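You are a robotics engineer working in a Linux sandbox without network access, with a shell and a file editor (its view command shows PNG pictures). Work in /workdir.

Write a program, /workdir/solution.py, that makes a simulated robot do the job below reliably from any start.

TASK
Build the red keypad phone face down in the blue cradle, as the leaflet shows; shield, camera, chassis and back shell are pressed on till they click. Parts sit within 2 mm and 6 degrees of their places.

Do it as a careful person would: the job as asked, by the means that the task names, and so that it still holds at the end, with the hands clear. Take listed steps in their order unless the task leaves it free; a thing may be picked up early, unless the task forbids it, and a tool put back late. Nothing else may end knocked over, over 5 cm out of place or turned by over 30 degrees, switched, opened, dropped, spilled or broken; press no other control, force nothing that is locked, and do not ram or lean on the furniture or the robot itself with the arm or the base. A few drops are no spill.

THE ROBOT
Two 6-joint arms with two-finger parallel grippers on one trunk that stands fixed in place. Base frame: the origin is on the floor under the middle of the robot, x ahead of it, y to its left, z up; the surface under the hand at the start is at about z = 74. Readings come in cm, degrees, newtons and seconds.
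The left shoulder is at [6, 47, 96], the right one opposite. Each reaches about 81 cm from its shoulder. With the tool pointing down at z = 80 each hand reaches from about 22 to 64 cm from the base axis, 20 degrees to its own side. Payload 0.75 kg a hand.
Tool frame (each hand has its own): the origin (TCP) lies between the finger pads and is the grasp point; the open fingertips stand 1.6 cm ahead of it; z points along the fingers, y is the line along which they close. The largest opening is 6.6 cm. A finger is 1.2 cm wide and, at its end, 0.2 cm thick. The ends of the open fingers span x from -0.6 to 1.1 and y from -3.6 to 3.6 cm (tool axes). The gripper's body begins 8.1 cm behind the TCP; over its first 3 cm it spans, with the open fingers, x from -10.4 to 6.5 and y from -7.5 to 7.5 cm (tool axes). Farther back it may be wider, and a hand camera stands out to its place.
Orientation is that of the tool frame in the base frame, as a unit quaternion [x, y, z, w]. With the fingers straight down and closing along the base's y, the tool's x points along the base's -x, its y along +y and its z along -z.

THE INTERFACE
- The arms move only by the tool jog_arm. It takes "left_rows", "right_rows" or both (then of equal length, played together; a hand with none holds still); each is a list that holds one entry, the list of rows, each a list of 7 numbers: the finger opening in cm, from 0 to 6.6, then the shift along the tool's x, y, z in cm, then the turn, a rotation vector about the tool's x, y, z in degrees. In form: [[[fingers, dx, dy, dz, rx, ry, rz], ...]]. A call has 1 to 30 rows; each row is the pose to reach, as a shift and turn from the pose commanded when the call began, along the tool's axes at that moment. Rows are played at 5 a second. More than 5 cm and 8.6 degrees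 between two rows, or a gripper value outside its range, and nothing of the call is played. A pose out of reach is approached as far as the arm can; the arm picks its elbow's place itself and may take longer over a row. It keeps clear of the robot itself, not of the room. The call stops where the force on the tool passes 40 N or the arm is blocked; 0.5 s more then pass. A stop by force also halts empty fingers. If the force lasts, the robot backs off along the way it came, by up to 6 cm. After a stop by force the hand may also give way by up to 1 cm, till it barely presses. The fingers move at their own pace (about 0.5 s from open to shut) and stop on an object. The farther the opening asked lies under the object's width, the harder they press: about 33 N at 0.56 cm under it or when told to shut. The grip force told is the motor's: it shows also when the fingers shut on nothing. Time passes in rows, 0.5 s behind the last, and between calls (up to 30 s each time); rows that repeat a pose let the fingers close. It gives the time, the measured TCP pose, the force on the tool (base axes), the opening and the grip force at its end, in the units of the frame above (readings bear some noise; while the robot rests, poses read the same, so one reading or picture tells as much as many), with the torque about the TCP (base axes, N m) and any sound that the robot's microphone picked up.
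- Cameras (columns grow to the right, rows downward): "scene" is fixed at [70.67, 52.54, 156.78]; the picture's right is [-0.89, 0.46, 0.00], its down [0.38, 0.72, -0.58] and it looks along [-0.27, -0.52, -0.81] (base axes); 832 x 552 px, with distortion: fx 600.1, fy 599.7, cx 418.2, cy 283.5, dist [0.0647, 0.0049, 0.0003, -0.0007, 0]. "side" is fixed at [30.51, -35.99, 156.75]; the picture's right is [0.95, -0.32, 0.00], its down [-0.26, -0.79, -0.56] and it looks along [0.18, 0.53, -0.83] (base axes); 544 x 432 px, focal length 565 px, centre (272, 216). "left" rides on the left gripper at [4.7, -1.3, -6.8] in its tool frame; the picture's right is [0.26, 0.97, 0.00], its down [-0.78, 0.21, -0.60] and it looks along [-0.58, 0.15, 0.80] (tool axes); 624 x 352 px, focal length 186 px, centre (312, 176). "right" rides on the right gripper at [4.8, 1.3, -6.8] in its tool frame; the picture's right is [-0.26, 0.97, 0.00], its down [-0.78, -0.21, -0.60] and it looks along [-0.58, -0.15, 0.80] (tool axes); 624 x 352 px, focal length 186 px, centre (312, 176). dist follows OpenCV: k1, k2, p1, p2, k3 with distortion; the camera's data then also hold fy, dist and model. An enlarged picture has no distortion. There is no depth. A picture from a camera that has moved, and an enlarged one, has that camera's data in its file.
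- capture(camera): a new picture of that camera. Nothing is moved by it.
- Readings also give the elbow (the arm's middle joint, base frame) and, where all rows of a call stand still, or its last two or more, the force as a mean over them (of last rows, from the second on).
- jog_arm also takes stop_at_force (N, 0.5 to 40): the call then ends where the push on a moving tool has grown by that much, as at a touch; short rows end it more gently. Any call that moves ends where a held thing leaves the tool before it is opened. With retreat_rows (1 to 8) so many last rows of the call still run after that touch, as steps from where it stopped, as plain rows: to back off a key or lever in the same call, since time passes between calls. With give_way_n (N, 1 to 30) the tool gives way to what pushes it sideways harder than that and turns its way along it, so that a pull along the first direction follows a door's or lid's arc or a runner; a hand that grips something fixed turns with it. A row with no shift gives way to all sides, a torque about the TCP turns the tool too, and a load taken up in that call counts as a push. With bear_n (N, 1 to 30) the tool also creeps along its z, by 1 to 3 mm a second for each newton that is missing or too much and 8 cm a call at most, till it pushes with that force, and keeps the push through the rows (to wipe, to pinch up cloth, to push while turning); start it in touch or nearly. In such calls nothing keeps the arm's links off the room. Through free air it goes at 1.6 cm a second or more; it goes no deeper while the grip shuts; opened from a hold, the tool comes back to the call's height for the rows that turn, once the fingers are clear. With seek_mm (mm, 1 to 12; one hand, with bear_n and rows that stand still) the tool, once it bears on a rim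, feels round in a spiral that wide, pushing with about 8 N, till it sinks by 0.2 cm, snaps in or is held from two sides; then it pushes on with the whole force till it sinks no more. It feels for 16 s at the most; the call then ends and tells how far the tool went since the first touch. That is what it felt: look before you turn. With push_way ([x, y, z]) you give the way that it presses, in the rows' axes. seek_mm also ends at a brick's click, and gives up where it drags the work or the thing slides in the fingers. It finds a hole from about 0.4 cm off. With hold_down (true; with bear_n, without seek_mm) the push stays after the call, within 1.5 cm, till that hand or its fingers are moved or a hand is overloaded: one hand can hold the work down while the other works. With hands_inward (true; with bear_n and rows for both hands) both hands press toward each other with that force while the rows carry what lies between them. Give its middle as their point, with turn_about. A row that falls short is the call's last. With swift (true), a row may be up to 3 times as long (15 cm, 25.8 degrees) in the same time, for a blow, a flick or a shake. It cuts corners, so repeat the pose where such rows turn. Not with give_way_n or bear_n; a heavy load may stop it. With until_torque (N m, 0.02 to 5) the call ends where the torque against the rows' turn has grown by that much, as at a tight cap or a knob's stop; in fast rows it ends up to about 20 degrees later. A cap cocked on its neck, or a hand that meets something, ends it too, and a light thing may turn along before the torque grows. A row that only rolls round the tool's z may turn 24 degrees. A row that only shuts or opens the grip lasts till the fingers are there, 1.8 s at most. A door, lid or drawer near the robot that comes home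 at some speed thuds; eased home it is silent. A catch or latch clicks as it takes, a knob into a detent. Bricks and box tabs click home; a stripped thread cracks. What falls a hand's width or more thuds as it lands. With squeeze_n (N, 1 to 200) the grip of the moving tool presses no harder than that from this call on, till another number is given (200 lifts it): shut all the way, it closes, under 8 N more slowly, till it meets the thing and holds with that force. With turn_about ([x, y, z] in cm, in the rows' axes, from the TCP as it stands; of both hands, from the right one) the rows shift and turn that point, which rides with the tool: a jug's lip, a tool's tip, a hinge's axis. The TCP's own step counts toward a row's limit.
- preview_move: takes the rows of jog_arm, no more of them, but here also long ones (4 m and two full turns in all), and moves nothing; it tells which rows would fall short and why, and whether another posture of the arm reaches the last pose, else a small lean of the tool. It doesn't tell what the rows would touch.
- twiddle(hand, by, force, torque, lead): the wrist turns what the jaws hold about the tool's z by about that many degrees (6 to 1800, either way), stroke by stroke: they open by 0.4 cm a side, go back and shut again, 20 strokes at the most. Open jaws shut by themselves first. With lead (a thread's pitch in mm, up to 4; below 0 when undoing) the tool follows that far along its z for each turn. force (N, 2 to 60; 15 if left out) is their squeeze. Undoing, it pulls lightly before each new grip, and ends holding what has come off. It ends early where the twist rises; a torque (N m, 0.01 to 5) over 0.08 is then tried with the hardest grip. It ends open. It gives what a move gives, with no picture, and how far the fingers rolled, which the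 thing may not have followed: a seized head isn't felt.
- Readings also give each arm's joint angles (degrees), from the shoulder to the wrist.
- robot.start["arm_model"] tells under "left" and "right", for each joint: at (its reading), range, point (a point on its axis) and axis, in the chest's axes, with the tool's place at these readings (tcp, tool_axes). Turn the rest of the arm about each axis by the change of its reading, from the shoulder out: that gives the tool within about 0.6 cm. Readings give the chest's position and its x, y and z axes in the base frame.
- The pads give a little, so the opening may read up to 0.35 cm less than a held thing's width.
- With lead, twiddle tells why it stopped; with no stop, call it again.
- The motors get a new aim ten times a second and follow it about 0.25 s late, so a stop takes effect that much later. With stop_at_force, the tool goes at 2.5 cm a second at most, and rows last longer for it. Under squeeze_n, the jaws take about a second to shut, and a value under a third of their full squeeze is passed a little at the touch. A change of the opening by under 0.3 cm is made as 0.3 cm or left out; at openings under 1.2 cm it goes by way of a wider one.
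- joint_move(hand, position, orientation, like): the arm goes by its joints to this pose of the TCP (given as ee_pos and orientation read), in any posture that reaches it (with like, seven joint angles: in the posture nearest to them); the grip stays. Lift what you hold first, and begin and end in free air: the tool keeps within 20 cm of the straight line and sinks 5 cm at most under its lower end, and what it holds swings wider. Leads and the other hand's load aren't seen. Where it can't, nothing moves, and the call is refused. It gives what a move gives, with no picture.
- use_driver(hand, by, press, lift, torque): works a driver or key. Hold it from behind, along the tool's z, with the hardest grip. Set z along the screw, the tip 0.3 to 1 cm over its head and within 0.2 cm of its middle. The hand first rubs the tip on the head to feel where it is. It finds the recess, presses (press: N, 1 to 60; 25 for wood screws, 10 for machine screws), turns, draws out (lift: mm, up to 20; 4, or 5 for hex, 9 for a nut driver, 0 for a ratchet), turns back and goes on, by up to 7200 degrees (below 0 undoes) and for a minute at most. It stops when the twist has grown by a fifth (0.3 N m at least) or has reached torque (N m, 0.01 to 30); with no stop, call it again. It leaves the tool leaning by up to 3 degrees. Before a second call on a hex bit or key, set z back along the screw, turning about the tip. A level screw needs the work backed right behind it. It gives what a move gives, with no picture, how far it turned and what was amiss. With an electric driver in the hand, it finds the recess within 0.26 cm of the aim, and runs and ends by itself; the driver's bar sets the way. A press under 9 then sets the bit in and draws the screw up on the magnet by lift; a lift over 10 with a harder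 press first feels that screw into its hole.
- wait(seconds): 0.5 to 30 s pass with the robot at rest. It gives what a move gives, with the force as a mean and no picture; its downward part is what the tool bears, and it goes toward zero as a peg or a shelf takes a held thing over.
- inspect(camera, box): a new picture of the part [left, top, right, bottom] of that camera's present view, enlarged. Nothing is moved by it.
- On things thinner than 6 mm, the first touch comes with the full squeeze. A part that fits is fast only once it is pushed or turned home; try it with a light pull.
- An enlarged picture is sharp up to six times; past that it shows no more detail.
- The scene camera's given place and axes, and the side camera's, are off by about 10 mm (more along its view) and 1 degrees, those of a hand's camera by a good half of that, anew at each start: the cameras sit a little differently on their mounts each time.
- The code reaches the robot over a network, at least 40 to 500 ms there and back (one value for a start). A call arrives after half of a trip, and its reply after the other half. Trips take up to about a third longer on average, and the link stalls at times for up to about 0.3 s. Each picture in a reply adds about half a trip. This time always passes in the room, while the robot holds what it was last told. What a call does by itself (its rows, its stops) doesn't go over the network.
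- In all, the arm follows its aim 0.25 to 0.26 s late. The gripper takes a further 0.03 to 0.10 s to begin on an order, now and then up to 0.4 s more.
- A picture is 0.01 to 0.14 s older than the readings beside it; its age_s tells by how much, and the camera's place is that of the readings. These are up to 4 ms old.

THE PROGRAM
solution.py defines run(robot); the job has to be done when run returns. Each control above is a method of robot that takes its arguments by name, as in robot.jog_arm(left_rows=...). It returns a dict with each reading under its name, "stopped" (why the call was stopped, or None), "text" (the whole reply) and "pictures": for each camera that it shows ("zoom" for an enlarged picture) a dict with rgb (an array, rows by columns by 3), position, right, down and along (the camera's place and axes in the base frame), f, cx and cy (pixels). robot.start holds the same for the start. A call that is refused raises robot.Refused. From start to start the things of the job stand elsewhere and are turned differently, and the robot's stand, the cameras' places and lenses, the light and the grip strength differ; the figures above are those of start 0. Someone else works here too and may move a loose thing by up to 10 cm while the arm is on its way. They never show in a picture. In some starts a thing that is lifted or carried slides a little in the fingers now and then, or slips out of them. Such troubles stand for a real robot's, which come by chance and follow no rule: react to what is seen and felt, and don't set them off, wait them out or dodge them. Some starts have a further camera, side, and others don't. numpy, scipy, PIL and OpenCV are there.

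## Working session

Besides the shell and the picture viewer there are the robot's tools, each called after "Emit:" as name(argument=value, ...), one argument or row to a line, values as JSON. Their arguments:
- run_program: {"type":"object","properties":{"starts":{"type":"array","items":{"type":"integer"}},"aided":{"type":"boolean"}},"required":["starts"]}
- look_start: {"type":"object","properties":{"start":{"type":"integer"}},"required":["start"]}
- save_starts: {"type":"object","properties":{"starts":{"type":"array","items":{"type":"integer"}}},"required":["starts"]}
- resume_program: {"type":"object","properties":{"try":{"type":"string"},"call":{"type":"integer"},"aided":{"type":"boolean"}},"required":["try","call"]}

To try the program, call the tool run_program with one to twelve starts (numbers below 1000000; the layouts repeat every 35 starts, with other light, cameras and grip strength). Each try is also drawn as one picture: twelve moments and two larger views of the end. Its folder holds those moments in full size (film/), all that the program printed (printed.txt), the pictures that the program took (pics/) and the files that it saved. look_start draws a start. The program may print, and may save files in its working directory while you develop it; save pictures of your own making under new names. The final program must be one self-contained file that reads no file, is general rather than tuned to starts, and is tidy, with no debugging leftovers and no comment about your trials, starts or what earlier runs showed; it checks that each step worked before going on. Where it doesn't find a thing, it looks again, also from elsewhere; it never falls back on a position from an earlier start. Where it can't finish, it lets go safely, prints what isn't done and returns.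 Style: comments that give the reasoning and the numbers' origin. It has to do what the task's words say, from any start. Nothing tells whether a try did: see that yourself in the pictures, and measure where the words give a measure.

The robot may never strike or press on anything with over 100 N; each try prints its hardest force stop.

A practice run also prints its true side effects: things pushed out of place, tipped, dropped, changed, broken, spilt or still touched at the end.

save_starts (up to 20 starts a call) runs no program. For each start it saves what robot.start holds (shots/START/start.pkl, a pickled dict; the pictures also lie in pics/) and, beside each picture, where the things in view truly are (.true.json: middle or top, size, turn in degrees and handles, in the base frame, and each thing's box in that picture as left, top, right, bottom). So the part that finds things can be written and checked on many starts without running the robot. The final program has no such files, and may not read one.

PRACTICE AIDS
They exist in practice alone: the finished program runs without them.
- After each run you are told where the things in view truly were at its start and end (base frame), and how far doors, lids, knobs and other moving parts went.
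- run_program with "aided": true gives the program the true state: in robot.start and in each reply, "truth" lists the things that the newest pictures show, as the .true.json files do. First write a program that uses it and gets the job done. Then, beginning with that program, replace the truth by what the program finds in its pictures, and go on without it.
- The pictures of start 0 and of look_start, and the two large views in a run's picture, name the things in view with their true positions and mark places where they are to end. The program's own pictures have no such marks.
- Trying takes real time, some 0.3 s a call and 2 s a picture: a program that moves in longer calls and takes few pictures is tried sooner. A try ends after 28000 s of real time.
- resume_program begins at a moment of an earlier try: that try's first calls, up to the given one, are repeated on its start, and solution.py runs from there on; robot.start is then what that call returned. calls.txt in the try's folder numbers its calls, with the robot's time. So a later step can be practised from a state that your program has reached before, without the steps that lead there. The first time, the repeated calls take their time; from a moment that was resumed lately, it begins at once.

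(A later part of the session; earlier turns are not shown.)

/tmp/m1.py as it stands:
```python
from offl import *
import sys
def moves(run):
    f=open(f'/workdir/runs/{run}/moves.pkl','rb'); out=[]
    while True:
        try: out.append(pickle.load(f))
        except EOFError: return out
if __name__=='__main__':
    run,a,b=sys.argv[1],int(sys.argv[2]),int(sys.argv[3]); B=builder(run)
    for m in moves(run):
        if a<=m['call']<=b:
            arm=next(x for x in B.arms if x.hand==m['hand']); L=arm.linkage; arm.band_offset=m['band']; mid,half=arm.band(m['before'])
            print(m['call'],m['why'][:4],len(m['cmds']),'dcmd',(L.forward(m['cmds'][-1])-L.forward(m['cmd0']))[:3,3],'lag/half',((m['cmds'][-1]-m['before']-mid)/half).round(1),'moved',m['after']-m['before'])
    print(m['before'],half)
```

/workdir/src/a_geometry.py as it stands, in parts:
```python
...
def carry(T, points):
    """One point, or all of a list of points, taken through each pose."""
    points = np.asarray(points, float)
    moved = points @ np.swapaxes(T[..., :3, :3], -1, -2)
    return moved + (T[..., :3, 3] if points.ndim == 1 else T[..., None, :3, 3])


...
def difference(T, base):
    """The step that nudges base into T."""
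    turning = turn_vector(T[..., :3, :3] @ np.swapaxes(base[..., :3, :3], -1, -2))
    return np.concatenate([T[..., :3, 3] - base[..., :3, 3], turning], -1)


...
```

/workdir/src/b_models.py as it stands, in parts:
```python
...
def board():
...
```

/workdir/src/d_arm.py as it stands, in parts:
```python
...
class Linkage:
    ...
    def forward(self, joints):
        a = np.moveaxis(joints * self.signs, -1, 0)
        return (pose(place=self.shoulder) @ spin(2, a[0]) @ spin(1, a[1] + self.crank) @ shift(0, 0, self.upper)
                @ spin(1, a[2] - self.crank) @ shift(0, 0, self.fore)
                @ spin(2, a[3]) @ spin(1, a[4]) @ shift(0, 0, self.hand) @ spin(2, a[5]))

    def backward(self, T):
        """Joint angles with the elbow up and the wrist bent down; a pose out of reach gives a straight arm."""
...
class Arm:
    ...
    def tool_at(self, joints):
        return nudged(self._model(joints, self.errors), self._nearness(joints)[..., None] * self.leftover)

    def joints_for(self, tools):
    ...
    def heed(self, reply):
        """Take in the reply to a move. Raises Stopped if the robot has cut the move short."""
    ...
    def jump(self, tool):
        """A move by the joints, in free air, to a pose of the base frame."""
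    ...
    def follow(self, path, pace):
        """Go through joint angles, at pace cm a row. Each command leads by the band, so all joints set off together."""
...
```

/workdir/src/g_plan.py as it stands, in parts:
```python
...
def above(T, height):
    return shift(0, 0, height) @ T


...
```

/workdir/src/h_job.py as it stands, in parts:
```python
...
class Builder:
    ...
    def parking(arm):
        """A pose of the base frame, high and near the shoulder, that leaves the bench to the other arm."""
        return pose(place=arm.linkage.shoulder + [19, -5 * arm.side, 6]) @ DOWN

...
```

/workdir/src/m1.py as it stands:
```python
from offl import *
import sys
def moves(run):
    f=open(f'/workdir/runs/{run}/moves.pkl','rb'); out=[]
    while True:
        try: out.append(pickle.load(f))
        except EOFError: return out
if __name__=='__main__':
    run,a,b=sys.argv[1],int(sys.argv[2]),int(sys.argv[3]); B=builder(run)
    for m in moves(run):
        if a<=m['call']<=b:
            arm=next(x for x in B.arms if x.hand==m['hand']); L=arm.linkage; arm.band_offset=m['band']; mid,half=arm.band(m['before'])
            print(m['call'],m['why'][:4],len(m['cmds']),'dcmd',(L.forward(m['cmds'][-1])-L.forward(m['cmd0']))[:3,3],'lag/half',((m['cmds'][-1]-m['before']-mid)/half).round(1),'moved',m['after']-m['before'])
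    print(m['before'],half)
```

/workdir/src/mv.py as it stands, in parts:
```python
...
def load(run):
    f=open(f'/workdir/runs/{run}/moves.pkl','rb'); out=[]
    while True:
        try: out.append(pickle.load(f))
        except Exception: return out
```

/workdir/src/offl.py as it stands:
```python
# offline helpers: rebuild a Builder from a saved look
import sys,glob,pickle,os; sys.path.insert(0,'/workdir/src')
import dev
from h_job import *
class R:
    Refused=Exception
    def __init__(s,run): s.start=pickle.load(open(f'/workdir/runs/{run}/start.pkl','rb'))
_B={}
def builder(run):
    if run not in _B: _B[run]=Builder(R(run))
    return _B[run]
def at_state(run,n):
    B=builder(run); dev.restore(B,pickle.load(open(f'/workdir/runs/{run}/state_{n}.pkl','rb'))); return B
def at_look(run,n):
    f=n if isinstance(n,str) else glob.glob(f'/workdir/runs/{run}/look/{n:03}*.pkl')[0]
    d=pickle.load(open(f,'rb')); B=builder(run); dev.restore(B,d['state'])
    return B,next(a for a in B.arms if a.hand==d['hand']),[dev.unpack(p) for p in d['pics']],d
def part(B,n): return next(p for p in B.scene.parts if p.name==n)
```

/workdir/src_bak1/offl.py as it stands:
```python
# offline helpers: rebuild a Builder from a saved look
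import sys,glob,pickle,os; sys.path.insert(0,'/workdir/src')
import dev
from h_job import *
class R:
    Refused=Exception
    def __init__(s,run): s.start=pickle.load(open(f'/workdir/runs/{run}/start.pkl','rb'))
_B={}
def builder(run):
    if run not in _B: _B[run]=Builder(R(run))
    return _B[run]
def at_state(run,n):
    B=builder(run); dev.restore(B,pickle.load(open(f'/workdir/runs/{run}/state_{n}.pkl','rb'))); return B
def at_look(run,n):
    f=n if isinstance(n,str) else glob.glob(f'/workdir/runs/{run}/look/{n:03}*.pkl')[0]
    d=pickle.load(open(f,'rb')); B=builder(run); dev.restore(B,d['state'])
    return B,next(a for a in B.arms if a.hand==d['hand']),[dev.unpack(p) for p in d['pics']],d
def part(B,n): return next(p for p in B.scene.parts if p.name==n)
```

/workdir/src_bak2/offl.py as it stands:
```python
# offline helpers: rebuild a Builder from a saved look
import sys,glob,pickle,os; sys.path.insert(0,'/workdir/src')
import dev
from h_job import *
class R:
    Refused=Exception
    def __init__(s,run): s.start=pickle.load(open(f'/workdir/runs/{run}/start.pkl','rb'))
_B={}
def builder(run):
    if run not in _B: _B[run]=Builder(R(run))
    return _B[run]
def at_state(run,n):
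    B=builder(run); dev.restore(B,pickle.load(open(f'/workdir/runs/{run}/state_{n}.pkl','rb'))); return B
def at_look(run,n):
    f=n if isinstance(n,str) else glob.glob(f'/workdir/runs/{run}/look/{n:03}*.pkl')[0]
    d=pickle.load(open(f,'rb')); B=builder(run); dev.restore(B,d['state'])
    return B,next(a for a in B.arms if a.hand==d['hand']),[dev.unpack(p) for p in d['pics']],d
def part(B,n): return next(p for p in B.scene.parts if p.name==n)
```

```bash
cd /workdir; grep -a -n -E "^\[(6[4-9][0-9]) " runs/032_start33/log.txt | sed -E 's/ +/ /g' | cut -c1-230 | head -70
```

```text
651:[640 866] edge want [-0.02 0.06 -0.11] miss [ 0.02 -0.04 0.09] F [-2.5, 3.4, 3.4]
652:[640 866] land [ 0.02 -0.04 0.05]
653:[642 868] grip 2.01 gap 2.02 force 0.0 moved [-0. 0.17 0.1 ]
654:[643 870] straight miss [-0.01 -0.04 -0.16 0.49 0.24 -0.23] band [-0.06 -0.27 -0.31 -0.05 -0.06 -0.15]
655:[645 872] grip 3.71 gap 3.71 force 0.1 moved [ 0.04 -0.04 0.11]
656:[647 872] fit#199 l agr0.69 inn [ 0.06 0.01 -0.08 -0.21 0.1 -0.11] housi0.52 earpi0.65 board0.72 camer0.66
657:[647 872] fit#200 l agr0.69 inn [-0. -0. 0.01 0. -0. -0.01] housi0.52 earpi0.65 board0.72 camer0.72
658:[647 872] settle camera was [-0.01 -0.01 0.05 -0.6 0.31 0.01] 0.66 now 0.72
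659:[647 872] put done True True (4.79 0.04 2.15 h1.9 t0.2) off [-0.01 -0.01 0. -0.05 0.01 1.58]
660:[647 872] PRESS camera
661:[650 877] fit#201 l agr0.69 inn [ 0.04 0.01 0. -0.04 0.03 0.04] earpi0.64 board0.72 camer0.66
662:[650 877] fit#202 l agr0.69 inn [ 0. 0. 0. -0.01 0. 0. ] earpi0.64 board0.72 camer0.67
663:[650 877] settle camera was [-0.05 -0.01 -0. -0.31 0.12 0.92] 0.66 now 0.67
664:[651 882] straight miss [ 0.11 -0.18 0.44 -0.63 -0.7 0.1 ] band [-0.03 -0.11 -0.55 -0.01 0.18 -0.18]
665:[652 884] edge want [-0.13 0.2 -1.16] miss [ 0.11 -0.02 0.25] F [0.6, -0.4, 1.6]
666:[653 885] edge want [-0.11 0.02 -0.6 ] miss [-0.06 -0.01 0.13] F [1.1, -0.6, 1.9]
667:[654 886] edge want [ 0.06 0.01 -0.13] miss [0.04 0.05 0.3 ] F [-5.4, 6.0, 1.3]
668:[655 888] edge want [-0.04 -0.05 -0.3 ] miss [-0.1 -0.1 0.13] F [1.3, -1.8, 1.2]
669:[656 889] edge want [ 0.1 0.1 -0.13] miss [0.04 0.03 0.1 ] F [-1.3, 1.0, 1.0]
670:[657 890] edge want [-0.04 -0.03 -0.35] miss [-0.03 -0.1 0.25] F [1.1, -1.0, 0.8]
671:[658 892] bear tip [ 4.97 -0.28 3.43] F [5.6, -5.1, 15.2]
672:[659 894] bear tip [ 4.85 -0.21 3.39] F [9.6, -7.3, 22.0]
673:[660 896] bear tip [ 4.47 -0.07 3.15] F [8.3, -8.0, 26.1]
674:[661 899] bear tip [3.79 0.14 2.25] F [6.6, -5.0, 29.2]
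675:[662 900] bear tip [ 4.34 -0.33 2.73] F [-6.2, 2.7, 0.8]
676:[663 902] straight miss [ 0.14 -0.04 0.1 -0.01 -0.14 0.15] band [-0.05 -0.11 -0.48 0.2 0.13 -0.23]
677:[665 905] grip 6.6 gap 6.59 force 0.0 moved [ 0.02 -0.08 0.26]
678:[667 905] fit#203 l agr0.64 inn [ 0.01 -0.02 0. 0.03 -0.01 0.03] housi0.57 board0.70 camer0.25
679:[667 905] fit#204 l agr0.69 inn [ 0.01 0. -0. -0.02 0.02 -0.01] housi0.57 board0.70 camer0.73
680:[667 905] refind camera [ 0.17 -0.04 0.16 0.46 -4.97 3.91]
681:[667 905] fit#205 l agr0.68 inn [ 0.01 0. -0.01 -0.02 0.02 -0.01] housi0.57 board0.69 camer0.61
682:[667 905] settle camera was [ 0.03 0.03 0.16 0.21 -0.48 1.58] 0.73 kept
683:[667 905] pressed [1, 0] off [ 0.03 0.03 0.16 0.21 -0.48 1.58]
684:[667 905] PRESS camera
685:[670 908] fit#206 l agr0.69 inn [ 0.01 -0. 0. -0.05 0. 0.05] camer0.74
686:[670 908] fit#207 l agr0.69 inn [ 0. 0. -0. -0.01 -0.01 0.01] camer0.64
687:[670 908] settle camera was [ 0.02 0.02 0.15 -0.27 -0.63 1.05] 0.74 kept
688:[671 912] straight miss [ 0.17 -0.15 0.43 -0.62 -0.45 0.42] band [-0.03 0.04 -0.57 0.21 0.33 -0.26]
689:[672 914] edge want [-0.18 0.16 -1.14] miss [ 0.08 0.15 -0.12] F [2.0, -1.7, 0.3]
690:[673 915] edge want [-0.08 -0.15 -0.23] miss [-0.09 0.02 0.09] F [0.1, 0.1, 1.4]
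691:[674 916] edge want [ 0.09 -0.02 -0.09] miss [0.02 0.08 0.06] F [-0.5, -0.3, 2.0]
692:[675 918] edge want [-0.02 -0.08 -0.06] miss [-0.08 0.03 -0.11] F [1.5, -1.7, 1.7]
693:[676 919] edge want [ 0.08 -0.03 0.11] miss [0.13 0.02 0.21] F [-4.6, 5.0, 1.0]
694:[677 920] edge want [-0.13 -0.02 -0.21] miss [ 0.01 -0.05 0.04] F [2.2, -2.1, 0.8]
695:[678 921] edge want [-0.01 0.05 -0.29] miss [-0.02 -0.1 0.08] F [3.4, -4.2, 5.6]
696:[679 923] bear tip [ 5.22 -0.1 3.61] F [6.5, -6.4, 13.9]
697:[680 925] bear tip [4.93 0.04 3.51] F [9.1, -8.9, 21.2]
698:[681 927] bear tip [4.7 0.3 3.3] F [4.2, -2.5, 27.3]
699:[682 929] STOPPED stopped in row 5 (left hand): the force on the tool passed its limit at 40 N (the readings are from after the stop); the commanded pose is now the measured one
700:[682 929] hunt camera
701:[684 931] grip 0.51 gap 0.6 force 0.2 moved [ 0.01 -0.03 0.02]
702:[685 933] straight miss [-0.21 -0.09 -0.61 -0.01 0.45 -0.32] band [ 0.01 -0.04 -0.24 -0.09 0.05 0.14]
703:[688 936] fit#208 l agr0.71 inn [ 0.01 -0.01 -0.01 -0.06 0.13 -0.06] housi0.69 board0.70 shiel0.75
704:[689 936] resting camera [ 8.27 16.45 0.41] 0.15(7.78 15.98 1.27 h45.6 t65.0) -0.12(8.02 15.34 1.09 h-92.7 t60.4) -0.30(7.26 15.52 1.00 h-38.1 t90.0)
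705:[690 936] resting camera [ 4.69 -16.71 0.39] -1.30(4.58 -15.90 1.14 h-39.7 t54.7) -1.45(4.59 -15.51 0.80 h-89.1 t39.5) -2.14(4.53 -15.70 1.00 h-81.8 t90.0)
706:[691 936] resting camera [ 6.85 -16.82 0.39] -2.21(6.38 -15.52 0.97 h93.8 t44.9) -2.28(6.62 -15.54 0.97 h-85.7 t44.5) -2.62(6.38 -15.70 1.00 h13.2 t90.0)
707:[691 936] find camera False (4.96 0.10 2.32 h1.5 t1.1)
708:[693 941] fit#212 l agr0.72 inn [ 0.03 -0. 0.01 0.01 0. 0.01] housi0.73 board0.76
709:[694 941] resting camera [ 2.37 -16.71 0.4 ] -1.19(2.30 -15.39 0.98 h-83.7 t46.5) -1.21(2.37 -15.31 1.02 h11.2 t49.5) -1.76(3.32 -15.72 1.00 h179.3 t90.0)
710:[695 941] resting camera [ 9.91 16.44 0.4 ] -0.00(9.46 15.41 1.11 h41.5 t56.9) -0.27(9.29 16.32 1.00 h-89.6 t90.0) -0.43(9.95 15.54 1.00 h150.7 t90.0)
711:[696 941] resting camera [ 5.35 -16.75 0.4 ] -1.27(4.83 -15.53 0.81 h-177.2 t40.3) -1.37(4.99 -15.48 0.85 h8.5 t40.7) -2.17(6.16 -15.74 1.00 h-172.8 t90.0)
712:[696 941] find camera False (4.96 0.10 2.32 h1.5 t1.1)
713:[698 947] fit#216 l agr0.76 inn [-0. -0.03 0.04 -0.12 0.11 -0.07] 
714:[699 947] resting camera [ -6.62 -22.83 0.4 ] -0.75(-6.35 -21.51 0.74 h-179.0 t33.4) -0.87(-6.82 -21.47 0.76 h93.6 t33.7) -1.87(-7.28 -21.67 1.00 h-88.5 t90.0)
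```

```bash
cd /workdir; cat src/b_models.py | sed -n 1,185p
```

```text
from a_geometry import *

# ------------------------------------------------------------------ models
# Sizes are in cm, measured in enlarged hand-camera pictures from several sides. Each part's origin is under
# its middle, with x toward the phone's top. The scene's origin is on the table under the cradle's middle.

# Colour of a level face in the usual light, and how far its brightness may stray (metal mirrors the room).
PAINTS = {
    "table": ((151, 152, 147), 0.35), "mat": ((128, 150, 165), 0.3), "blue": ((52, 81, 140), 0.3),
    "red": ((137, 47, 42), 0.3), "green": ((48, 85, 55), 0.3), "grey": ((75, 77, 79), 0.3),
    "black": ((33, 33, 33), 0.45), "chip": ((38, 39, 39), 0.4), "key": ((59, 60, 60), 0.4),
    "finger": ((38, 38, 38), 0.5), "white": ((203, 200, 190), 0.3), "label": ((187, 185, 180), 0.3),
    "yellow": ((187, 156, 32), 0.3), "gold": ((168, 123, 45), 0.35), "orange": ((163, 119, 16), 0.4),
    "brass": ((142, 106, 39), 0.6), "steel": ((135, 134, 127), 0.7), "guide": ((108, 110, 108), 0.6),
    "glass": ((69, 84, 94), 0.4), "scarlet": ((157, 44, 38), 0.3), "leaf": ((41, 115, 55), 0.3),
    "azure": ((47, 89, 164), 0.35), "hole": ((50, 58, 65), 0.8), "lens": ((33, 33, 37), 0.7)}
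SIDES = (1, -1)
MAT, STAND, FILM = 0.4, 1.1, 0.003
# The low blocks on the mats that the parts are laid out on: x, y, length, width.
STANDS = {"housing": (6.5, 10.0, 12.6, 4.2), "display": (-6.0, 26.8, 5.2, 2.8), "keypad": (-6.0, 10.0, 4.4, 3.2),
          "earpiece": (-6.0, 20.75, 1.1, 0.7), "microphone": (-6.0, -18.45, 0.9, 0.7), "board": (6.5, -10.0, 11.6, 3.5),
          "shield": (-6.0, -13.35, 2.0, 1.4), "camera": (4.55, -26.25, 1.4, 0.7), "buzzer": (-6.0, -8.25, 1.4, 0.7),
          "chassis": (6.5, 19.0, 12.6, 4.2), "loudspeaker": (4.5, 26.8, 2.2, 0.8), "lamp": (-6.0, 16.05, 1.4, 0.7),
          "battery": (-6.0, -24.2, 5.6, 2.4), "shell": (6.5, -19.0, 12.6, 4.2)}


def block(x, y, long, wide, bottom, top, paint, corner=0, **more):
    return prism(oblong(x, y, long, wide, corner), bottom, top, paint, **more)


def disc(x, y, across, bottom, top, paint, **more):
    return prism(circle(x, y, across), bottom, top, paint, **more)


def patch(x, y, long, wide, height, paint, **more):
    return marking(oblong(x, y, long, wide), height, paint, **more)


def spot(x, y, across, height, paint, **more):
    return marking(circle(x, y, across), height, paint, **more)


def frame(outer, inner, bottom, top, paint, **more):
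    """A wall between two outlines, as convex pieces."""
    return [prism(np.array([outer[k - 1], outer[k], inner[k], inner[k - 1]]), bottom, top, paint, **more)
            for k in range(len(outer))]


def fence(x, y, long, wide, bottom, top, paint, thick=0.16):
    return frame(oblong(x, y, long + 2 * thick, wide + 2 * thick), oblong(x, y, long, wide), bottom, top, paint, trust=0.3)


def ring(x, y, across, bottom, top, paint):
    return frame(circle(x, y, across + 0.32), circle(x, y, across), bottom, top, paint, trust=0.3)


def bench():
    top = 1.39
    solids = [block(0, 0, 16.364, 8.750, 0, top, "blue", 0.572),
              marking(np.array([[8.079, 0], [7.130, 0.921], [7.128, -0.915]]), top, "white")]
    for a in SIDES:
        solids += [block(a * 6.515, 0, 0.491, 3.203, top, top + 0.362, "guide", trust=0.1),
                   block(1.983, a * 18.215, 23.562, 23.569, 0, MAT, "mat", 0.796),
                   disc(-1.295, a * 7.402, 0.568, MAT, MAT + 0.065, "steel"),
                   disc(12.838, a * 29.041, 0.567, MAT, MAT + 0.067, "steel")]
        for b in SIDES:
            solids += [block(a * 4.613, b * 3.025, 1.211, 0.456, top, top + 0.357, "guide", trust=0.1),
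                       disc(a * 7.427, b * 3.601, 0.561, top, top + 0.094, "steel")]
    return solids + [block(*stand, MAT, STAND, "mat", trust=0.15) for stand in STANDS.values()]


def housing():
    floor = 0.134
    return [*frame(oblong(0, 0, 12.4, 5.4, 0.687), oblong(0, 0, 12.0, 5.0, 0.5), 0, 0.347, "red"),
            *frame(oblong(0, 0, 12.0, 5.0), oblong(-2.901, 0, 3.796, 3.998), 0, floor, "red"),
            patch(2.002, 0, 4.473, 3.484, floor, "glass", trust=0.3),
            *fence(2.008, 0, 5.1, 4.1, floor, floor + 0.2, "red"),
            *fence(5.282, 0, 1.0, 1.9, floor, floor + 0.2, "red"),
            *fence(-5.570, 0, 0.8, 1.3, floor, floor + 0.2, "red"),
            *[patch(5.304, 0.201 * k, 0.403, 0.101, floor, "key") for k in range(-2, 3)],
            spot(-5.592, 0, 0.1, floor, "key"),
            *[solid for x, y in ((5.398, 1.915), (-5.401, 1.824)) for solid in (
                disc(x, y, 0.596, floor, 0.594, "red", trust=0.3),
                prism(circle(x, y, 0.34), 0.6, 1.0, "red", circle(x, y, 0.15), trust=0.1))],
            *[block(a * 4.850, b * 2.448, 0.6, 0.16, floor, 0.586, "red", trust=0.1) for a in SIDES for b in SIDES],
            *[block(a * 5.949, -1.300, 0.16, 0.5, floor, 0.597, "red", trust=0.1) for a in SIDES]]


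def display():
    top = 0.407
    return [block(0, 0, 5.0, 4.0, 0, top, "steel"), patch(-1.85, 0, 1.3, 2.202, top, "orange"),
            patch(0.997, 0, 1.205, 2.605, top, "label", trust=0.3)]


def keypad():
    top, dots = 0.556, {(2, 1): "scarlet", (2, -1): "leaf"}
    return [block(0, 0, 4.2, 4.4, 0.173, top, "white"), block(0, 0, 3.7, 3.9, 0, 0.15, "key", trust=0),
            *[spot(0.753 * i, 1.302 * j, 0.398, top, dots.get((i, j), "key")) for i in range(-2, 3) for j in (-1, 0, 1)]]


def earpiece():
    top = 0.4
    return [block(0, 0, 0.9, 1.8, 0, top, "black"), patch(0, 0, 0.617, 0.914, top, "steel"),
            *[patch(0, a * 0.682, 0.618, 0.178, top, "gold") for a in SIDES]]


def microphone():
    top = 0.39
    return [block(0, 0, 0.7, 1.2, 0, top, "azure"), spot(0, 0, 0.436, top, "gold")]


def board():
    top = 0.091
    holes = ((5.425, 1.915), (-5.405, 1.811))
    return [block(0, 0, 11.4, 4.7, 0, top, "green"),
            *[solid for x, y in holes for solid in (spot(x, y, 0.600, top, "gold"), spot(x, y, 0.38, top + FILM, "hole", trust=0))],
            *fence(4.826, 0.0, 1.273, 1.280, top, top + 0.178, "black", 0.11),
            *ring(-4.705, -1.298, 1.275, top, top + 0.170, "black"),
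            prism(oblong(-2.789, 0, 1.472, 2.276), top, top + 0.238, "chip", oblong(-2.833, 0, 1.355, 2.125)),
            block(0.707, 0, 2.627, 1.817, top, top + 0.352, "steel", trust=0.5),
            block(-5.435, 0, 0.545, 0.749, top, top + 0.301, "steel", trust=0.3),
            block(3.215, -0.894, 0.390, 1.193, top, top + 0.312, "black", trust=0.3),
            *[patch(3.159, -0.897 + 0.351 * k, 0.336, 0.225, top + 0.341, "gold", trust=0.5) for k in (-1, 0, 1)]]


def shield():
    top = 0.363
    return [block(0, 0, 1.8, 2.6, 0, top, "steel"),
            *[spot(a * 0.501, 0.601 * k, 0.104, top, "black") for a in SIDES for k in (-1.5, -0.5, 0.5, 1.5)]]


def camera():
    body, top = 0.539, 0.975
    return [block(0, 0, 1.2, 1.2, 0, body, "black"), disc(0, 0, 0.807, body, top - 0.1, "black"),
            disc(0, 0, 0.681, top - 0.1, top, "black", trust=0.3), spot(0, 0, 0.668, top, "steel", trust=0.5),
            spot(0, 0, 0.492, top + FILM, "lens", trust=0.5)]


def buzzer():
    top = 0.324
    return [disc(0, 0, 1.19, 0, top, "brass"), spot(0, 0, 0.827, top, "chip")]


def chassis():
    top = 0.924
    return [block(0, 0, 12.4, 5.4, 0, top, "grey", 0.689), patch(4.809, 0, 1.494, 1.496, top, "hole", trust=0.3),
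            patch(0.208, 0, 3.612, 3.010, top, "label"),
            *[patch(2.965, -0.853 + 0.351 * k, 0.315, 0.213, top, "gold") for k in (-1, 0, 1)],
            *fence(0.408, 0, 5.5, 3.7, top, top + 0.127, "grey"),
            *ring(4.704, 1.612, 1.3, top, top + 0.181, "grey"), *ring(-4.293, 0, 2.1, top, top + 0.172, "grey"),
            *[block(x, a * 2.45, 0.6, 0.15, top, top + 0.2, "grey", trust=0.1) for x in (3.42, -4.02) for a in SIDES]]


def loudspeaker():
    top = 0.488
    return [disc(0, 0, 2.0, 0, top, "black"), spot(0, 0, 1.251, top, "steel")]


def lamp():
    top = 0.534
    return [disc(0, 0, 1.2, 0, top, "white"), spot(0, 0, 0.476, top, "yellow")]


def battery():
    top = 0.524
    return [block(0, 0, 5.4, 3.6, 0, top, "yellow"), patch(2.452, 0, 0.396, 3.510, top, "chip"),
            patch(-1.983, 0, 0.802, 2.757, top, "label"),
            *[patch(2.517, -0.845 + 0.353 * k, 0.363, 0.226, top + FILM, "gold", trust=0.5) for k in (-1, 0, 1)]]


def shell():
    top = 0.750
    return [block(0, 0, 12.4, 5.4, 0, top, "red", 0.700), spot(4.732, 1.615, 0.741, top, "label"),
            spot(4.827, 0, 1.119, top, "steel"), spot(4.818, 0, 0.841, top + FILM, "chip"),
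            *[patch(-4.300 + 0.302 * k, 0, 0.100, wide, top, "key") for k, wide in zip(range(-2, 3), (1.0, 1.6, 1.8, 1.6, 1.0))]]


def finger(side=1):
    """The finger on that side of the tool's y axis, in the tool's frame, with the jaws shut."""
    def section(z):
        back = 1.587 - z
        far, near = -0.187 - 0.361 * back, 0.821 + 0.199 * back
        inner, outer = -0.005 + 0.100 * back, 0.165 + 0.439 * back
        return np.array([[far, side * inner, z], [near, side * inner, z], [near, side * outer, z], [far, side * outer, z]])
    return [Solid(section(-2.5), section(1.602), "finger"), Solid(section(-6.0), section(-2.5), "finger", trust=0)]
```

```bash
cd /workdir
./py - <<'EOF'
from m1 import *
import random
P=[]
for run in sorted(os.listdir('/workdir/runs')):
    if run.startswith('032'):
        for m in moves(run):
            if m['why']=='edge': P.append((m['hand'],m['before']))
print(len(P))
for h in ('left','right'):
    q=np.array([p[1] for p in P if p[0]==h]); print(h,len(q)); print(np.percentile(q,[2,10,50,90,98],axis=0))
B=builder('032_start33'); print(B.arms[0].linkage.crank)
random.seed(1); pickle.dump(random.sample(P,400),open('/workdir/data/postures.pkl','wb'))
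EOF
cat > solution.py <<'EOF'
import os
os.environ['OPENBLAS_NUM_THREADS']='1'
import sys,pickle,re; sys.path.insert(0,'/workdir/src')
from h_job import *
class Proxy:
    def __init__(s,r): s._r=r; s.start=r.start; s.Refused=r.Refused
    def __getattr__(s,n):
        f=getattr(s._r,n)
        def g(**k):
            s.reply=f(**k); return s.reply
        return g
def run(robot):
    R=Proxy(robot); B=Builder(R); out=[]; pickle.dump(dict(R.start),open('start.pkl','wb'))
    seed=int(re.findall(r'start(\d+)',os.getcwd())[0]); rng=np.random.default_rng(seed)
    P=pickle.load(open('/workdir/data/postures.pkl','rb'))
    def note(arm,why,cmd0,before,band):
        r=R.reply; h=arm.hand
        out.append(dict(hand=h,why=why,t=r['t'],cmd0=cmd0,cmd=arm.linkage.backward(arm.command),before=before,after=arm.joints,F=r[h+'_ft_force'],T=r[h+'_torque'],band=band,text=r['text'] if len(out)<3 else None))
    def do(arm,why,f,*a):
        c,b,bd=arm.linkage.backward(arm.command),arm.joints,arm.band_offset.copy(); f(*a); note(arm,why,c,b,bd)
    for arm in B.arms: arm.jump(B.parking(arm))
    for arm in B.arms:
        ps=[p[1] for p in P if p[0]==arm.hand]
        for k in rng.choice(len(ps),12,replace=False):
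            q=ps[k]+[0,-12,0,0,0,0]; tool=arm.tool_at(q)
            try:
                arm.follow(np.linspace(arm.joints,arm.joints_for(above(tool,3)),10),2.5)
                do(arm,'straight',arm.straight,above(tool,1.3))
                do(arm,'wait',lambda: arm.heed(R.wait(seconds=0.5)))
                for h in (0.9,0.65,0.65,0.45,0.28,0.28,0.28,0.28,0.1,0,0,0):
                    goal=carry(tool,TIP)+h*UP+rng.normal(0,0.03,3)*[1,1,0]
                    do(arm,'edge',arm.edge,TIP,goal); out[-1]['miss']=carry(arm.tool,TIP)-goal
                    if rng.random()<0.5: do(arm,'wait',lambda: arm.heed(R.wait(seconds=0.5)))
                do(arm,'straight',arm.straight,above(tool,3))
            except Stopped: print('stopped'); arm.jump(B.parking(arm))
        arm.jump(B.parking(arm))
    pickle.dump(out,open('exp.pkl','wb')); print(len(out))
EOF
```

```text
3116
left 1764
[[  13.18   26.06   34.86  -60.07   28.3  -160.79]
 [  30.99   37.13   38.61  -28.43   37.32 -149.14]
 [  44.79   56.56   52.44   -4.96   59.06 -107.5 ]
 [  53.03   64.94   94.5    14.61   71.13  131.91]
 [  59.55   67.46  117.71   36.23   77.17  163.74]]
right 1352
[[  30.59   33.82   31.48  -43.35   30.42 -160.22]
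 [  36.17   41.54   35.23  -31.71   40.76 -132.33]
 [  49.23   59.19   49.37   -8.81   60.94 -108.7 ]
 [  56.3    66.     86.79   15.76   75.72  129.47]
 [  59.36   67.92  101.37   38.13   78.29  154.35]]
11.236493736402322
```

Emit:
run_program(
  starts=[14,33,1],
)

```text
start 14: the program ran to its end; ended at 802 s after 543 calls; force stops 0; side effects: none; picture: runs/033_start14/film.png
truly, at the start (base frame, cm): front housing middle [53.0, 12.0, 75.6], turned -90.0 degrees; display module middle [40.5, 28.8, 75.3], turned -90.0 degrees; rubber keypad middle [40.5, 12.0, 75.4], turned -90.0 degrees; earpiece capsule middle [44.2, 16.8, 74.6], turned -93.0 degrees; blue microphone middle [39.6, -17.5, 74.6], turned -80.0 degrees; green main board middle [53.0, -8.0, 75.3], turned -90.0 degrees; brass buzzer motor middle [43.4, -10.0, 74.6], turned -88.0 degrees; round loudspeaker middle [43.5, 22.9, 74.7], turned -94.0 degrees; white torch lamp middle [40.6, 17.2, 75.0], turned -105.0 degrees; yellow battery middle [40.5, -22.2, 75.4], turned -90.0 degrees; processor shield middle [39.5, -11.3, 75.0], turned -89.0 degrees; camera module middle [44.4, -18.0, 74.9], turned -68.0 degrees; grey chassis middle [53.0, 21.0, 75.7], turned -90.0 degrees; red back shell middle [53.0, -17.0, 75.5], turned -90.0 degrees; stage clip middle [40.3, -36.0, 75.8], turned -90.0 degrees
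truly, at the end (base frame, cm): front housing middle [53.0, 12.0, 75.6], turned -90.0 degrees; display module middle [40.5, 28.8, 75.3], turned -90.0 degrees; rubber keypad middle [40.5, 12.0, 75.4], turned -90.0 degrees; earpiece capsule middle [44.2, 16.8, 74.6], turned -93.0 degrees; blue microphone middle [39.6, -17.5, 74.6], turned -80.0 degrees; green main board middle [53.0, -8.0, 75.3], turned -90.0 degrees; brass buzzer motor middle [43.4, -10.0, 74.6], turned -88.0 degrees; round loudspeaker middle [43.5, 22.9, 74.7], turned -94.0 degrees; white torch lamp middle [40.6, 17.2, 75.0], turned -105.0 degrees; yellow battery middle [40.5, -22.2, 75.4], turned -90.0 degrees; processor shield middle [39.5, -11.3, 75.0], turned -89.0 degrees; camera module middle [44.4, -18.0, 74.9], turned -68.0 degrees; grey chassis middle [53.0, 21.0, 75.7], turned -90.0 degrees; red back shell middle [53.0, -17.0, 75.5], turned -90.0 degrees; stage clip middle [40.3, -41.5, 75.8], turned -90.0 degrees; stage clip middle [40.3, -36.0, 75.8], turned -90.0 degrees
505

start 33: the program ran to its end; ended at 828 s after 555 calls; force stops 0; side effects: none; picture: runs/033_start33/film.png
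truly, at the start (base frame, cm): front housing middle [58.0, 12.0, 75.6], turned -90.0 degrees; display module middle [45.5, 28.8, 75.3], turned -90.0 degrees; rubber keypad middle [45.5, 12.0, 75.4], turned -90.0 degrees; earpiece capsule middle [47.9, 21.5, 74.6], turned -100.0 degrees; blue microphone middle [44.7, -17.4, 74.6], turned -119.0 degrees; green main board middle [58.0, -8.0, 75.3], turned -90.0 degrees; brass buzzer motor middle [47.8, -5.9, 74.6], turned -80.0 degrees; round loudspeaker middle [51.5, 27.2, 74.7], turned -89.0 degrees; white torch lamp middle [44.7, 17.0, 74.7], turned -91.0 degrees; yellow battery middle [45.2, -22.0, 75.4], turned -90.0 degrees; processor shield middle [46.4, -11.4, 75.1], turned -82.0 degrees; camera module middle [56.5, -22.9, 74.9], turned -64.0 degrees; grey chassis middle [58.0, 21.0, 75.7], turned -90.0 degrees; red back shell middle [57.7, -17.1, 75.5], turned -92.0 degrees; microscope base middle [53.5, -66.0, 76.5], turned -90.0 degrees; objective lens middle [64.0, -80.8, 77.0], turned -90.0 degrees
truly, at the end (base frame, cm): front housing middle [58.0, 12.0, 75.6], turned -90.0 degrees; display module middle [45.5, 28.8, 75.3], turned -90.0 degrees; rubber keypad middle [45.5, 12.0, 75.4], turned -90.0 degrees; earpiece capsule middle [47.9, 21.5, 74.6], turned -100.0 degrees; blue microphone middle [44.7, -17.4, 74.6], turned -119.0 degrees; green main board middle [58.0, -8.0, 75.3], turned -90.0 degrees; brass buzzer motor middle [47.8, -5.9, 74.6], turned -80.0 degrees; round loudspeaker middle [51.5, 27.2, 74.7], turned -89.0 degrees; white torch lamp middle [44.7, 17.0, 74.7], turned -91.0 degrees; yellow battery middle [45.2, -22.0, 75.4], turned -90.0 degrees; processor shield middle [46.4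, -11.4, 75.1], turned -82.0 degrees; camera module middle [56.5, -22.9, 74.9], turned -64.0 degrees; grey chassis middle [58.0, 21.0, 75.7], turned -90.0 degrees; red back shell middle [57.7, -17.1, 75.5], turned -92.0 degrees; stage clip middle [45.3, -41.5, 75.8], turned -90.0 degrees; stage clip middle [45.3, -36.0, 75.8], turned -90.0 degrees
515

start 1: the program ran to its end; ended at 716 s after 538 calls; force stops 0; side effects: none; picture: runs/033_start1/film.png
truly, at the start (base frame, cm): front housing middle [53.0, 7.0, 75.6], turned -90.0 degrees; display module middle [40.5, 23.8, 75.3], turned -90.0 degrees; rubber keypad middle [40.5, 7.0, 75.4], turned -90.0 degrees; earpiece capsule middle [44.1, 13.3, 74.6], turned -106.0 degrees; blue microphone middle [41.7, -22.4, 74.6], turned -83.0 degrees; green main board middle [53.0, -13.0, 75.3], turned -90.0 degrees; brass buzzer motor middle [43.7, -15.2, 74.6], turned -91.0 degrees; round loudspeaker middle [55.2, 24.2, 74.7], turned -97.0 degrees; white torch lamp middle [44.5, 16.7, 74.7], turned -96.0 degrees; yellow battery middle [40.5, -27.2, 75.4], turned -90.0 degrees; processor shield middle [40.2, -16.4, 75.3], turned -106.0 degrees; camera module middle [51.9, -27.6, 74.9], turned -89.0 degrees; grey chassis middle [53.0, 16.0, 75.7], turned -90.0 degrees; red back shell middle [53.0, -22.0, 75.5], turned -90.0 degrees; stage clip middle [40.3, -41.0, 75.8], turned -90.0 degrees; microscope column middle [57.0, -39.8, 83.3], turned -90.0 degrees
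truly, at the end (base frame, cm): front housing middle [53.0, 7.0, 75.6], turned -90.0 degrees; display module middle [40.5, 23.8, 75.3], turned -90.0 degrees; rubber keypad middle [40.5, 7.0, 75.4], turned -90.0 degrees; earpiece capsule middle [44.1, 13.3, 74.6], turned -106.0 degrees; blue microphone middle [41.7, -22.4, 74.6], turned -83.0 degrees; green main board middle [53.0, -13.0, 75.3], turned -90.0 degrees; brass buzzer motor middle [43.7, -15.2, 74.6], turned -91.0 degrees; round loudspeaker middle [55.2, 24.2, 74.7], turned -97.0 degrees; white torch lamp middle [44.5, 16.7, 74.7], turned -96.0 degrees; yellow battery middle [40.5, -27.2, 75.4], turned -90.0 degrees; processor shield middle [40.2, -16.4, 75.3], turned -106.0 degrees; camera module middle [51.9, -27.6, 74.9], turned -89.0 degrees; grey chassis middle [53.0, 16.0, 75.7], turned -90.0 degrees; red back shell middle [53.0, -22.0, 75.5], turned -90.0 degrees; stage clip middle [40.3, -41.0, 75.8], turned -90.0 degrees; stage clip middle [40.3, -46.5, 75.8], turned -90.0 degrees
503
```

```bash
cd /workdir; cat > src/x1.py <<'EOF'
from offl import *
np.set_printoptions(precision=2,suppress=True,linewidth=200)
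def torques(L,q,F,T):
    tools=L.forward(q+0.01*np.eye(7,6,-1)); J=difference(tools[1:],tools[0])/0.01  # cm/deg, deg/deg
    return np.degrees(J[:,:3])/100@F+J[:,3:]@T
def load(run):
    E=pickle.load(open(f'/workdir/runs/{run}/exp.pkl','rb')); B=builder(run)
    for e in E:
        arm=next(a for a in B.arms if a.hand==e['hand']); e['arm']=arm
        e['tau']=torques(arm.linkage,e['after'],np.array(e['F']),np.array(e['T'])); e['lag']=e['cmd']-e['after']; e['moved']=e['after']-e['before']
    return E
if __name__=='__main__':
    E=load('033_start14'); print(E[1]['text'])
    for e in E[:45]: print(e['why'][:4],'dc',e['cmd']-e['cmd0'],'mv',e['moved'],'lag',e['lag'][[0,1,2,4]],'tau',e['tau'], *(('miss',e['miss']) if 'miss' in e else ()))
EOF
./py src/x1.py | sed -E 's/ +/ /g'
```

```text
t: 15.4
left_ee_pos: [46.0, 9.88, 91.21]
left_orientation: [0.974, -0.015, 0.215, 0.073]
left_ft_force: [0.1, -0.8, 0.2]
left_mean force: [0.2, -0.3, 1.41]
left_torque: [0.1, 0.09, 0.03]
left_finger_gap: 6.6
left_grasp_force: 0.1
left_joint angles: [47.2, 26.4, 0.0, 85.3, -16.6, 45.9, -125.4]
left_elbow: [18.72, 33.31, 120.2]
right_ee_pos: [24.94, -41.98, 101.58]
right_orientation: [0.001, 1.0, -0.003, -0.01]
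right_ft_force: [1.3, 1.8, -0.1]
right_mean force: [1.8, 0.65, 0.07]
right_torque: [-0.01, 0.06, -0.04]
right_finger_gap: 6.6
right_grasp_force: 0.3
right_joint angles: [14.9, -29.8, 0.0, 126.4, 0.0, 84.7, 14.9]
right_elbow: [-3.41, -49.5, 125.0]
chest position: [0.0, -0.01, 96.0]
chest axes: [[1.0, 0.0, 0.0], [0.0, 1.0, 0.0], [0.0, 0.0, 1.0]]
stra dc [-0.25 1.14 2.46 -0.63 -2.64 1.49] mv [-0. 1.25 1.42 -0.31 -2.51 0.69] lag [-0.08 -0.4 0.33 -0.55] tau [-0.13 -0.74 -0.75 -0.08 -0.18 0.01]
wait dc [0. 0. 0. 0. 0. 0.] mv [ 0. 0. 0.08 -0.02 -0.08 0.03] lag [-0.08 -0.4 0.26 -0.47] tau [ 0.25 -0.01 -0.13 0.06 -0.02 -0. ]
edge dc [-0.26 0.12 0.39 -0.01 -0.56 -0.12] mv [-0.07 -0.04 0.73 0.06 -0.7 0.07] lag [-0.27 -0.24 -0.08 -0.32] tau [ 0.09 -0.44 -0.56 -0.02 -0.15 -0.02] miss [-0.17 0.04 -0.09]
edge dc [ 0.3 0.57 -1.37 0.07 0.85 0.06] mv [-0.01 0.57 -0.79 -0.01 0.47 0.03] lag [ 0.04 -0.24 -0.66 0.05] tau [-0.54 0.29 1.45 -0. 0.87 -0. ] miss [0.03 0. 0.05]
wait dc [0. 0. 0. 0. 0. 0.] mv [ 0.01 0.04 -0.11 -0.01 0.09 0.11] lag [ 0.03 -0.28 -0.55 -0.03] tau [-0.51 -0.07 0.92 -0. 0.61 0.04]
edge dc [ 0.15 -0.26 0.84 -0.24 -0.51 0.41] mv [-0.01 0.01 -0. -0.03 0. 0.13] lag [ 0.18 -0.56 0.29 -0.55] tau [ 0.25 -0.79 -0.35 0.02 0.06 -0.01] miss [-0.01 -0. 0.06]
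wait dc [0. 0. 0. 0. 0. 0.] mv [ 0.01 0.02 0.05 -0.02 -0.07 0.04] lag [ 0.17 -0.57 0.24 -0.48] tau [-0.15 -0.64 -0.77 -0.11 -0.21 -0. ]
edge dc [-0.36 0.07 0.37 0.06 -0.52 -0.27] mv [-0.03 0.07 0.24 0.04 -0.41 -0.08] lag [-0.16 -0.58 0.37 -0.59] tau [-0.48 -0.73 -0.56 -0.17 -0.03 0.03] miss [ 0.01 -0.01 0.05]
edge dc [ 0.42 0.58 -0.98 -0.1 0.5 0.36] mv [ 0.11 0.2 0.02 -0.07 -0.02 0.17] lag [ 0.15 -0.2 -0.63 -0.07] tau [-0.56 0.44 1.47 0.02 0.83 0.03] miss [-0.07 -0.04 0.03]
edge dc [-0.41 -0.79 0.77 0.21 -0.09 -0.52] mv [-0.07 0.11 0.03 -0.19 -0.14 -0.05] lag [-0.18 -1.1 0.12 -0.02] tau [ 0.32 -0.26 -0.51 -0.02 -0.34 -0.02] miss [ 0.07 0.01 -0.06]
wait dc [0. 0. 0. 0. 0. 0.] mv [-0.03 -0.02 0.08 -0. -0.06 -0.01] lag [-0.15 -1.07 0.04 0.04] tau [ 0.03 0.1 -0.19 -0.01 -0.24 0.01]
edge dc [ 0.42 0.57 -0.93 -0.11 0.45 0.38] mv [ 0.09 0.12 -0.26 0.07 0.5 0.08] lag [ 0.18 -0.63 -0.63 -0.01] tau [-0.26 0.56 1.44 0.09 0.73 0.02] miss [-0.03 -0. -0.11]
edge dc [-0.14 -0.23 -0.27 0.21 0.44 -0.37] mv [-0.01 -0.03 -0.07 0.08 0.25 -0.1 ] lag [ 0.05 -0.82 -0.83 0.18] tau [-0.89 0.63 1.36 -0.12 0.7 -0.01] miss [-0.05 0.02 -0.07]
edge dc [ 0.03 0.04 1.35 -0.41 -1.32 0.6 ] mv [ 0.02 -0.07 0.28 -0.25 -0.66 0.4 ] lag [ 0.06 -0.71 0.24 -0.48] tau [ 0.05 -0.49 -0.37 -0.02 -0.02 -0.02] miss [-0.01 0. 0.11]
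edge dc [-0.35 0.06 0.39 0.05 -0.53 -0.26] mv [ 0.02 0.06 0.32 -0.14 -0.53 0.1 ] lag [-0.32 -0.7 0.31 -0.48] tau [-0.47 -0.46 -0.69 -0.16 -0.2 0.01] miss [-0.03 -0.07 0.03]
wait dc [0. 0. 0. 0. 0. 0.] mv [-0.03 0.01 0.08 -0.01 -0.1 -0. ] lag [-0.28 -0.71 0.23 -0.38] tau [ 0.51 -0.66 -0.73 0.04 -0.24 -0.02]
edge dc [ 0.03 0.32 -0.79 0.12 0.46 -0.15] mv [-0.02 -0.06 0.11 -0. -0.05 -0.01] lag [-0.23 -0.33 -0.67 0.12] tau [-0.08 0.02 0.82 0.03 0.5 -0.01] miss [-0.02 0. -0.02]
edge dc [ 0.14 -0.02 0.88 -0.33 -0.78 0.54] mv [-0. 0.04 0.36 -0.15 -0.38 0.3 ] lag [-0.08 -0.39 -0.16 -0.28] tau [-0.29 -1.19 -1.18 -0.15 -0.3 -0. ] miss [-0.07 0.14 -0.23]
wait dc [0. 0. 0. 0. 0. 0.] mv [ 0.02 0.01 0.07 -0.03 -0.07 0.06] lag [-0.1 -0.4 -0.23 -0.21] tau [-0.28 -0.85 -0.64 -0.12 -0.08 0. ]
stra dc [ 0.05 -4.37 -3.13 1.43 4.55 -2.33] mv [ 0.09 -2.25 -2.38 0.94 3.98 -1.73] lag [-0.14 -2.51 -0.98 0.36] tau [-0.33 1.4 0.72 -0.04 -0. -0.02]
stra dc [-0.21 1.35 2.25 -1.84 -2.04 2.4 ] mv [ 0.05 1.84 0.95 -2.38 -1.82 2.84] lag [-0.06 -0.28 -0.28 -0.17] tau [ 0.04 -0.54 -0.43 -0.05 -0.05 0.03]
wait dc [0. 0. 0. 0. 0. 0.] mv [-0.05 0.02 0.01 0.25 -0.04 -0.31] lag [-0.01 -0.3 -0.29 -0.13] tau [-0.42 -0.45 -0.11 -0.08 0.21 0.02]
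edge dc [-0.17 0.43 -1.13 0.57 0.47 -0.84] mv [-0.06 0.42 -0.58 0.36 0.06 -0.59] lag [-0.13 -0.28 -0.84 0.28] tau [-0.55 0.75 1.84 0.21 0.91 -0.01] miss [ 0. 0.01 -0.1 ]
edge dc [-0.06 -0.1 1.21 -0.75 -0.92 0.96] mv [ 0.01 0.06 0.24 -0.44 -0.12 0.52] lag [-0.2 -0.45 0.13 -0.52] tau [ 0.2 -0.61 -0.73 -0.06 -0.22 0.02] miss [-0.01 0.05 -0. ]
edge dc [ 0.02 0.07 -0.24 0.11 0.15 -0.14] mv [-0.01 0. 0.08 -0.05 -0.07 0.06] lag [-0.17 -0.38 -0.19 -0.3 ] tau [ 0.1 -0.64 -0.42 -0.09 0. -0.02] miss [-0. 0.06 -0.04]
edge dc [-0.02 0.21 0.59 -0.58 -0.64 0.74] mv [-0.03 -0.02 0.58 -0.73 -0.7 0.91] lag [-0.15 -0.15 -0.18 -0.25] tau [-0.29 -1.08 -0.77 -0.19 -0.02 0.01] miss [ 0.01 0.14 -0.03]
edge dc [-0.04 0.36 -1.27 0.68 0.7 -0.9 ] mv [-0.04 0.26 -0.27 0.6 0.11 -0.72] lag [-0.15 -0.05 -1.18 0.35] tau [-0.47 0.46 1.47 0.19 0.77 0.03] miss [-0.05 0.1 -0.03]
wait dc [0. 0. 0. 0. 0. 0.] mv [-0. 0.04 -0.09 0.01 0.07 0.08] lag [-0.15 -0.09 -1.08 0.28] tau [ 0.05 -0.2 0.97 0.15 0.56 -0.01]
edge dc [ 0.43 -0.22 0.98 -0.76 -0.37 1.21] mv [ 0.26 0.08 -0.11 -0.53 0.1 0.93] lag [ 0.02 -0.38 0.01 -0.2 ] tau [-0.7 -0.66 -0.51 -0.2 -0.05 0.02] miss [-0.11 -0.12 0.03]
wait dc [0. 0. 0. 0. 0. 0.] mv [ 0.01 -0. 0.09 -0.04 -0.1 -0.04] lag [ 0.01 -0.38 -0.08 -0.1 ] tau [-0.24 -0.13 -0.16 -0.03 -0.04 0.01]
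edge dc [-0.36 0.06 -0. 0.13 -0.25 -0.36] mv [-0.05 -0.01 0.03 0. -0.05 -0.03] lag [-0.3 -0.32 -0.11 -0.3 ] tau [ 0.52 -0.56 -0.69 -0.01 -0.26 0.02] miss [-0.05 -0.02 -0.02]
edge dc [-0.08 -0.01 0.05 0. -0.08 -0.04] mv [-0.17 0.05 -0.02 0.03 -0.08 -0.03] lag [-0.2 -0.37 -0.04 -0.29] tau [-0.28 -1.41 -1.08 -0.26 -0.1 -0.01] miss [ 0.02 0.03 -0.05]
wait dc [0. 0. 0. 0. 0. 0.] mv [-0.03 0.02 0.04 -0. -0.02 -0.25] lag [-0.18 -0.39 -0.09 -0.27] tau [-0.16 0.03 0.56 0.03 0.38 -0.03]
edge dc [ 0.52 0.28 -0.02 -0.43 0.09 0.84] mv [ 0.23 0.31 -0.04 -0.36 0.06 0.63] lag [ 0.11 -0.42 -0.06 -0.25] tau [-0.21 -0.42 0.04 -0.06 0.2 -0.02] miss [-0.03 -0.01 -0.15]
wait dc [0. 0. 0. 0. 0. 0.] mv [ 0.01 0.02 0.04 -0.04 -0.04 0.06] lag [ 0.1 -0.43 -0.1 -0.21] tau [-0.54 -0.86 -0.19 -0.11 0.24 0.02]
edge dc [-0.54 -0.19 -1.21 1.27 0.81 -1.95] mv [-0.23 -0.01 -0.48 1.09 0.24 -1.5 ] lag [-0.22 -0.61 -0.84 0.36] tau [-0.52 0.7 1.53 0.16 0.74 -0.02] miss [ 0.04 -0.08 0.07]
wait dc [0. 0. 0. 0. 0. 0.] mv [-0.02 0.03 -0.09 0.06 0.04 -0.09] lag [-0.19 -0.64 -0.75 0.32] tau [-0.33 0.13 1.2 0.15 0.68 0. ]
edge dc [ 0.15 -0.66 0.88 -0.22 -0.09 0.37] mv [0.05 0.03 0.11 0.02 0.17 0.02] lag [-0.09 -1.33 0.02 0.07] tau [ 0.2 -0.8 -1.16 -0.18 -0.54 -0.03] miss [-0.03 -0. -0.03]
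wait dc [0. 0. 0. 0. 0. 0.] mv [ 0.02 0.01 0.01 -0.06 0.1 0.03] lag [-0.11 -1.33 0. -0.03] tau [-0.45 0.28 -0.41 -0.16 -0.31 -0.03]
edge dc [ 0.14 0.94 -0.52 -0.37 -0.26 0.55] mv [-0.04 -0.03 0.07 -0.25 -0.13 0.42] lag [ 0.07 -0.36 -0.59 -0.16] tau [ 0.11 -0.07 0.58 0.11 0.4 -0.01] miss [-0. 0.04 -0.02]
stra dc [ 0.03 -4.7 -1.64 2.28 2.89 -3.15] mv [ 0.11 -2.47 -1.67 2.32 2.96 -3.3 ] lag [-0.02 -2.59 -0.57 -0.23] tau [-0.32 1.1 0.19 0.02 -0.21 0.02]
stra dc [ 0.3 0.6 3.08 0.1 -3.02 -1.25] mv [ 0.01 0.35 2.76 0.13 -2.76 -0.68] lag [ 0.14 -0.22 -0.31 0.04] tau [-0.54 -0.84 -0.52 -0.17 -0.03 -0. ]
wait dc [0. 0. 0. 0. 0. 0.] mv [ 0.04 0.16 0.09 -0.02 -0.08 -0.12] lag [ 0.1 -0.38 -0.39 0.12] tau [ 0.35 -0.29 0.3 0.08 0.4 0.02]
edge dc [ 0.18 0.64 -1.38 -0.03 0.67 0.37] mv [ 0.09 0.74 -1.3 0.01 0.78 0.15] lag [ 0.19 -0.49 -0.47 0. ] tau [ 0.19 0.71 1.54 -0.19 1.06 0. ] miss [ 0.07 -0.01 0.08]
edge dc [-0.44 -0.39 1.15 0.03 -0.62 -0.63] mv [-0.15 -0.08 0.12 0.03 -0.14 -0.29] lag [-0.1 -0.79 0.57 -0.48] tau [-0.21 -0.43 -0.21 -0.06 0.02 0. ] miss [0.18 0.03 0.35]
```

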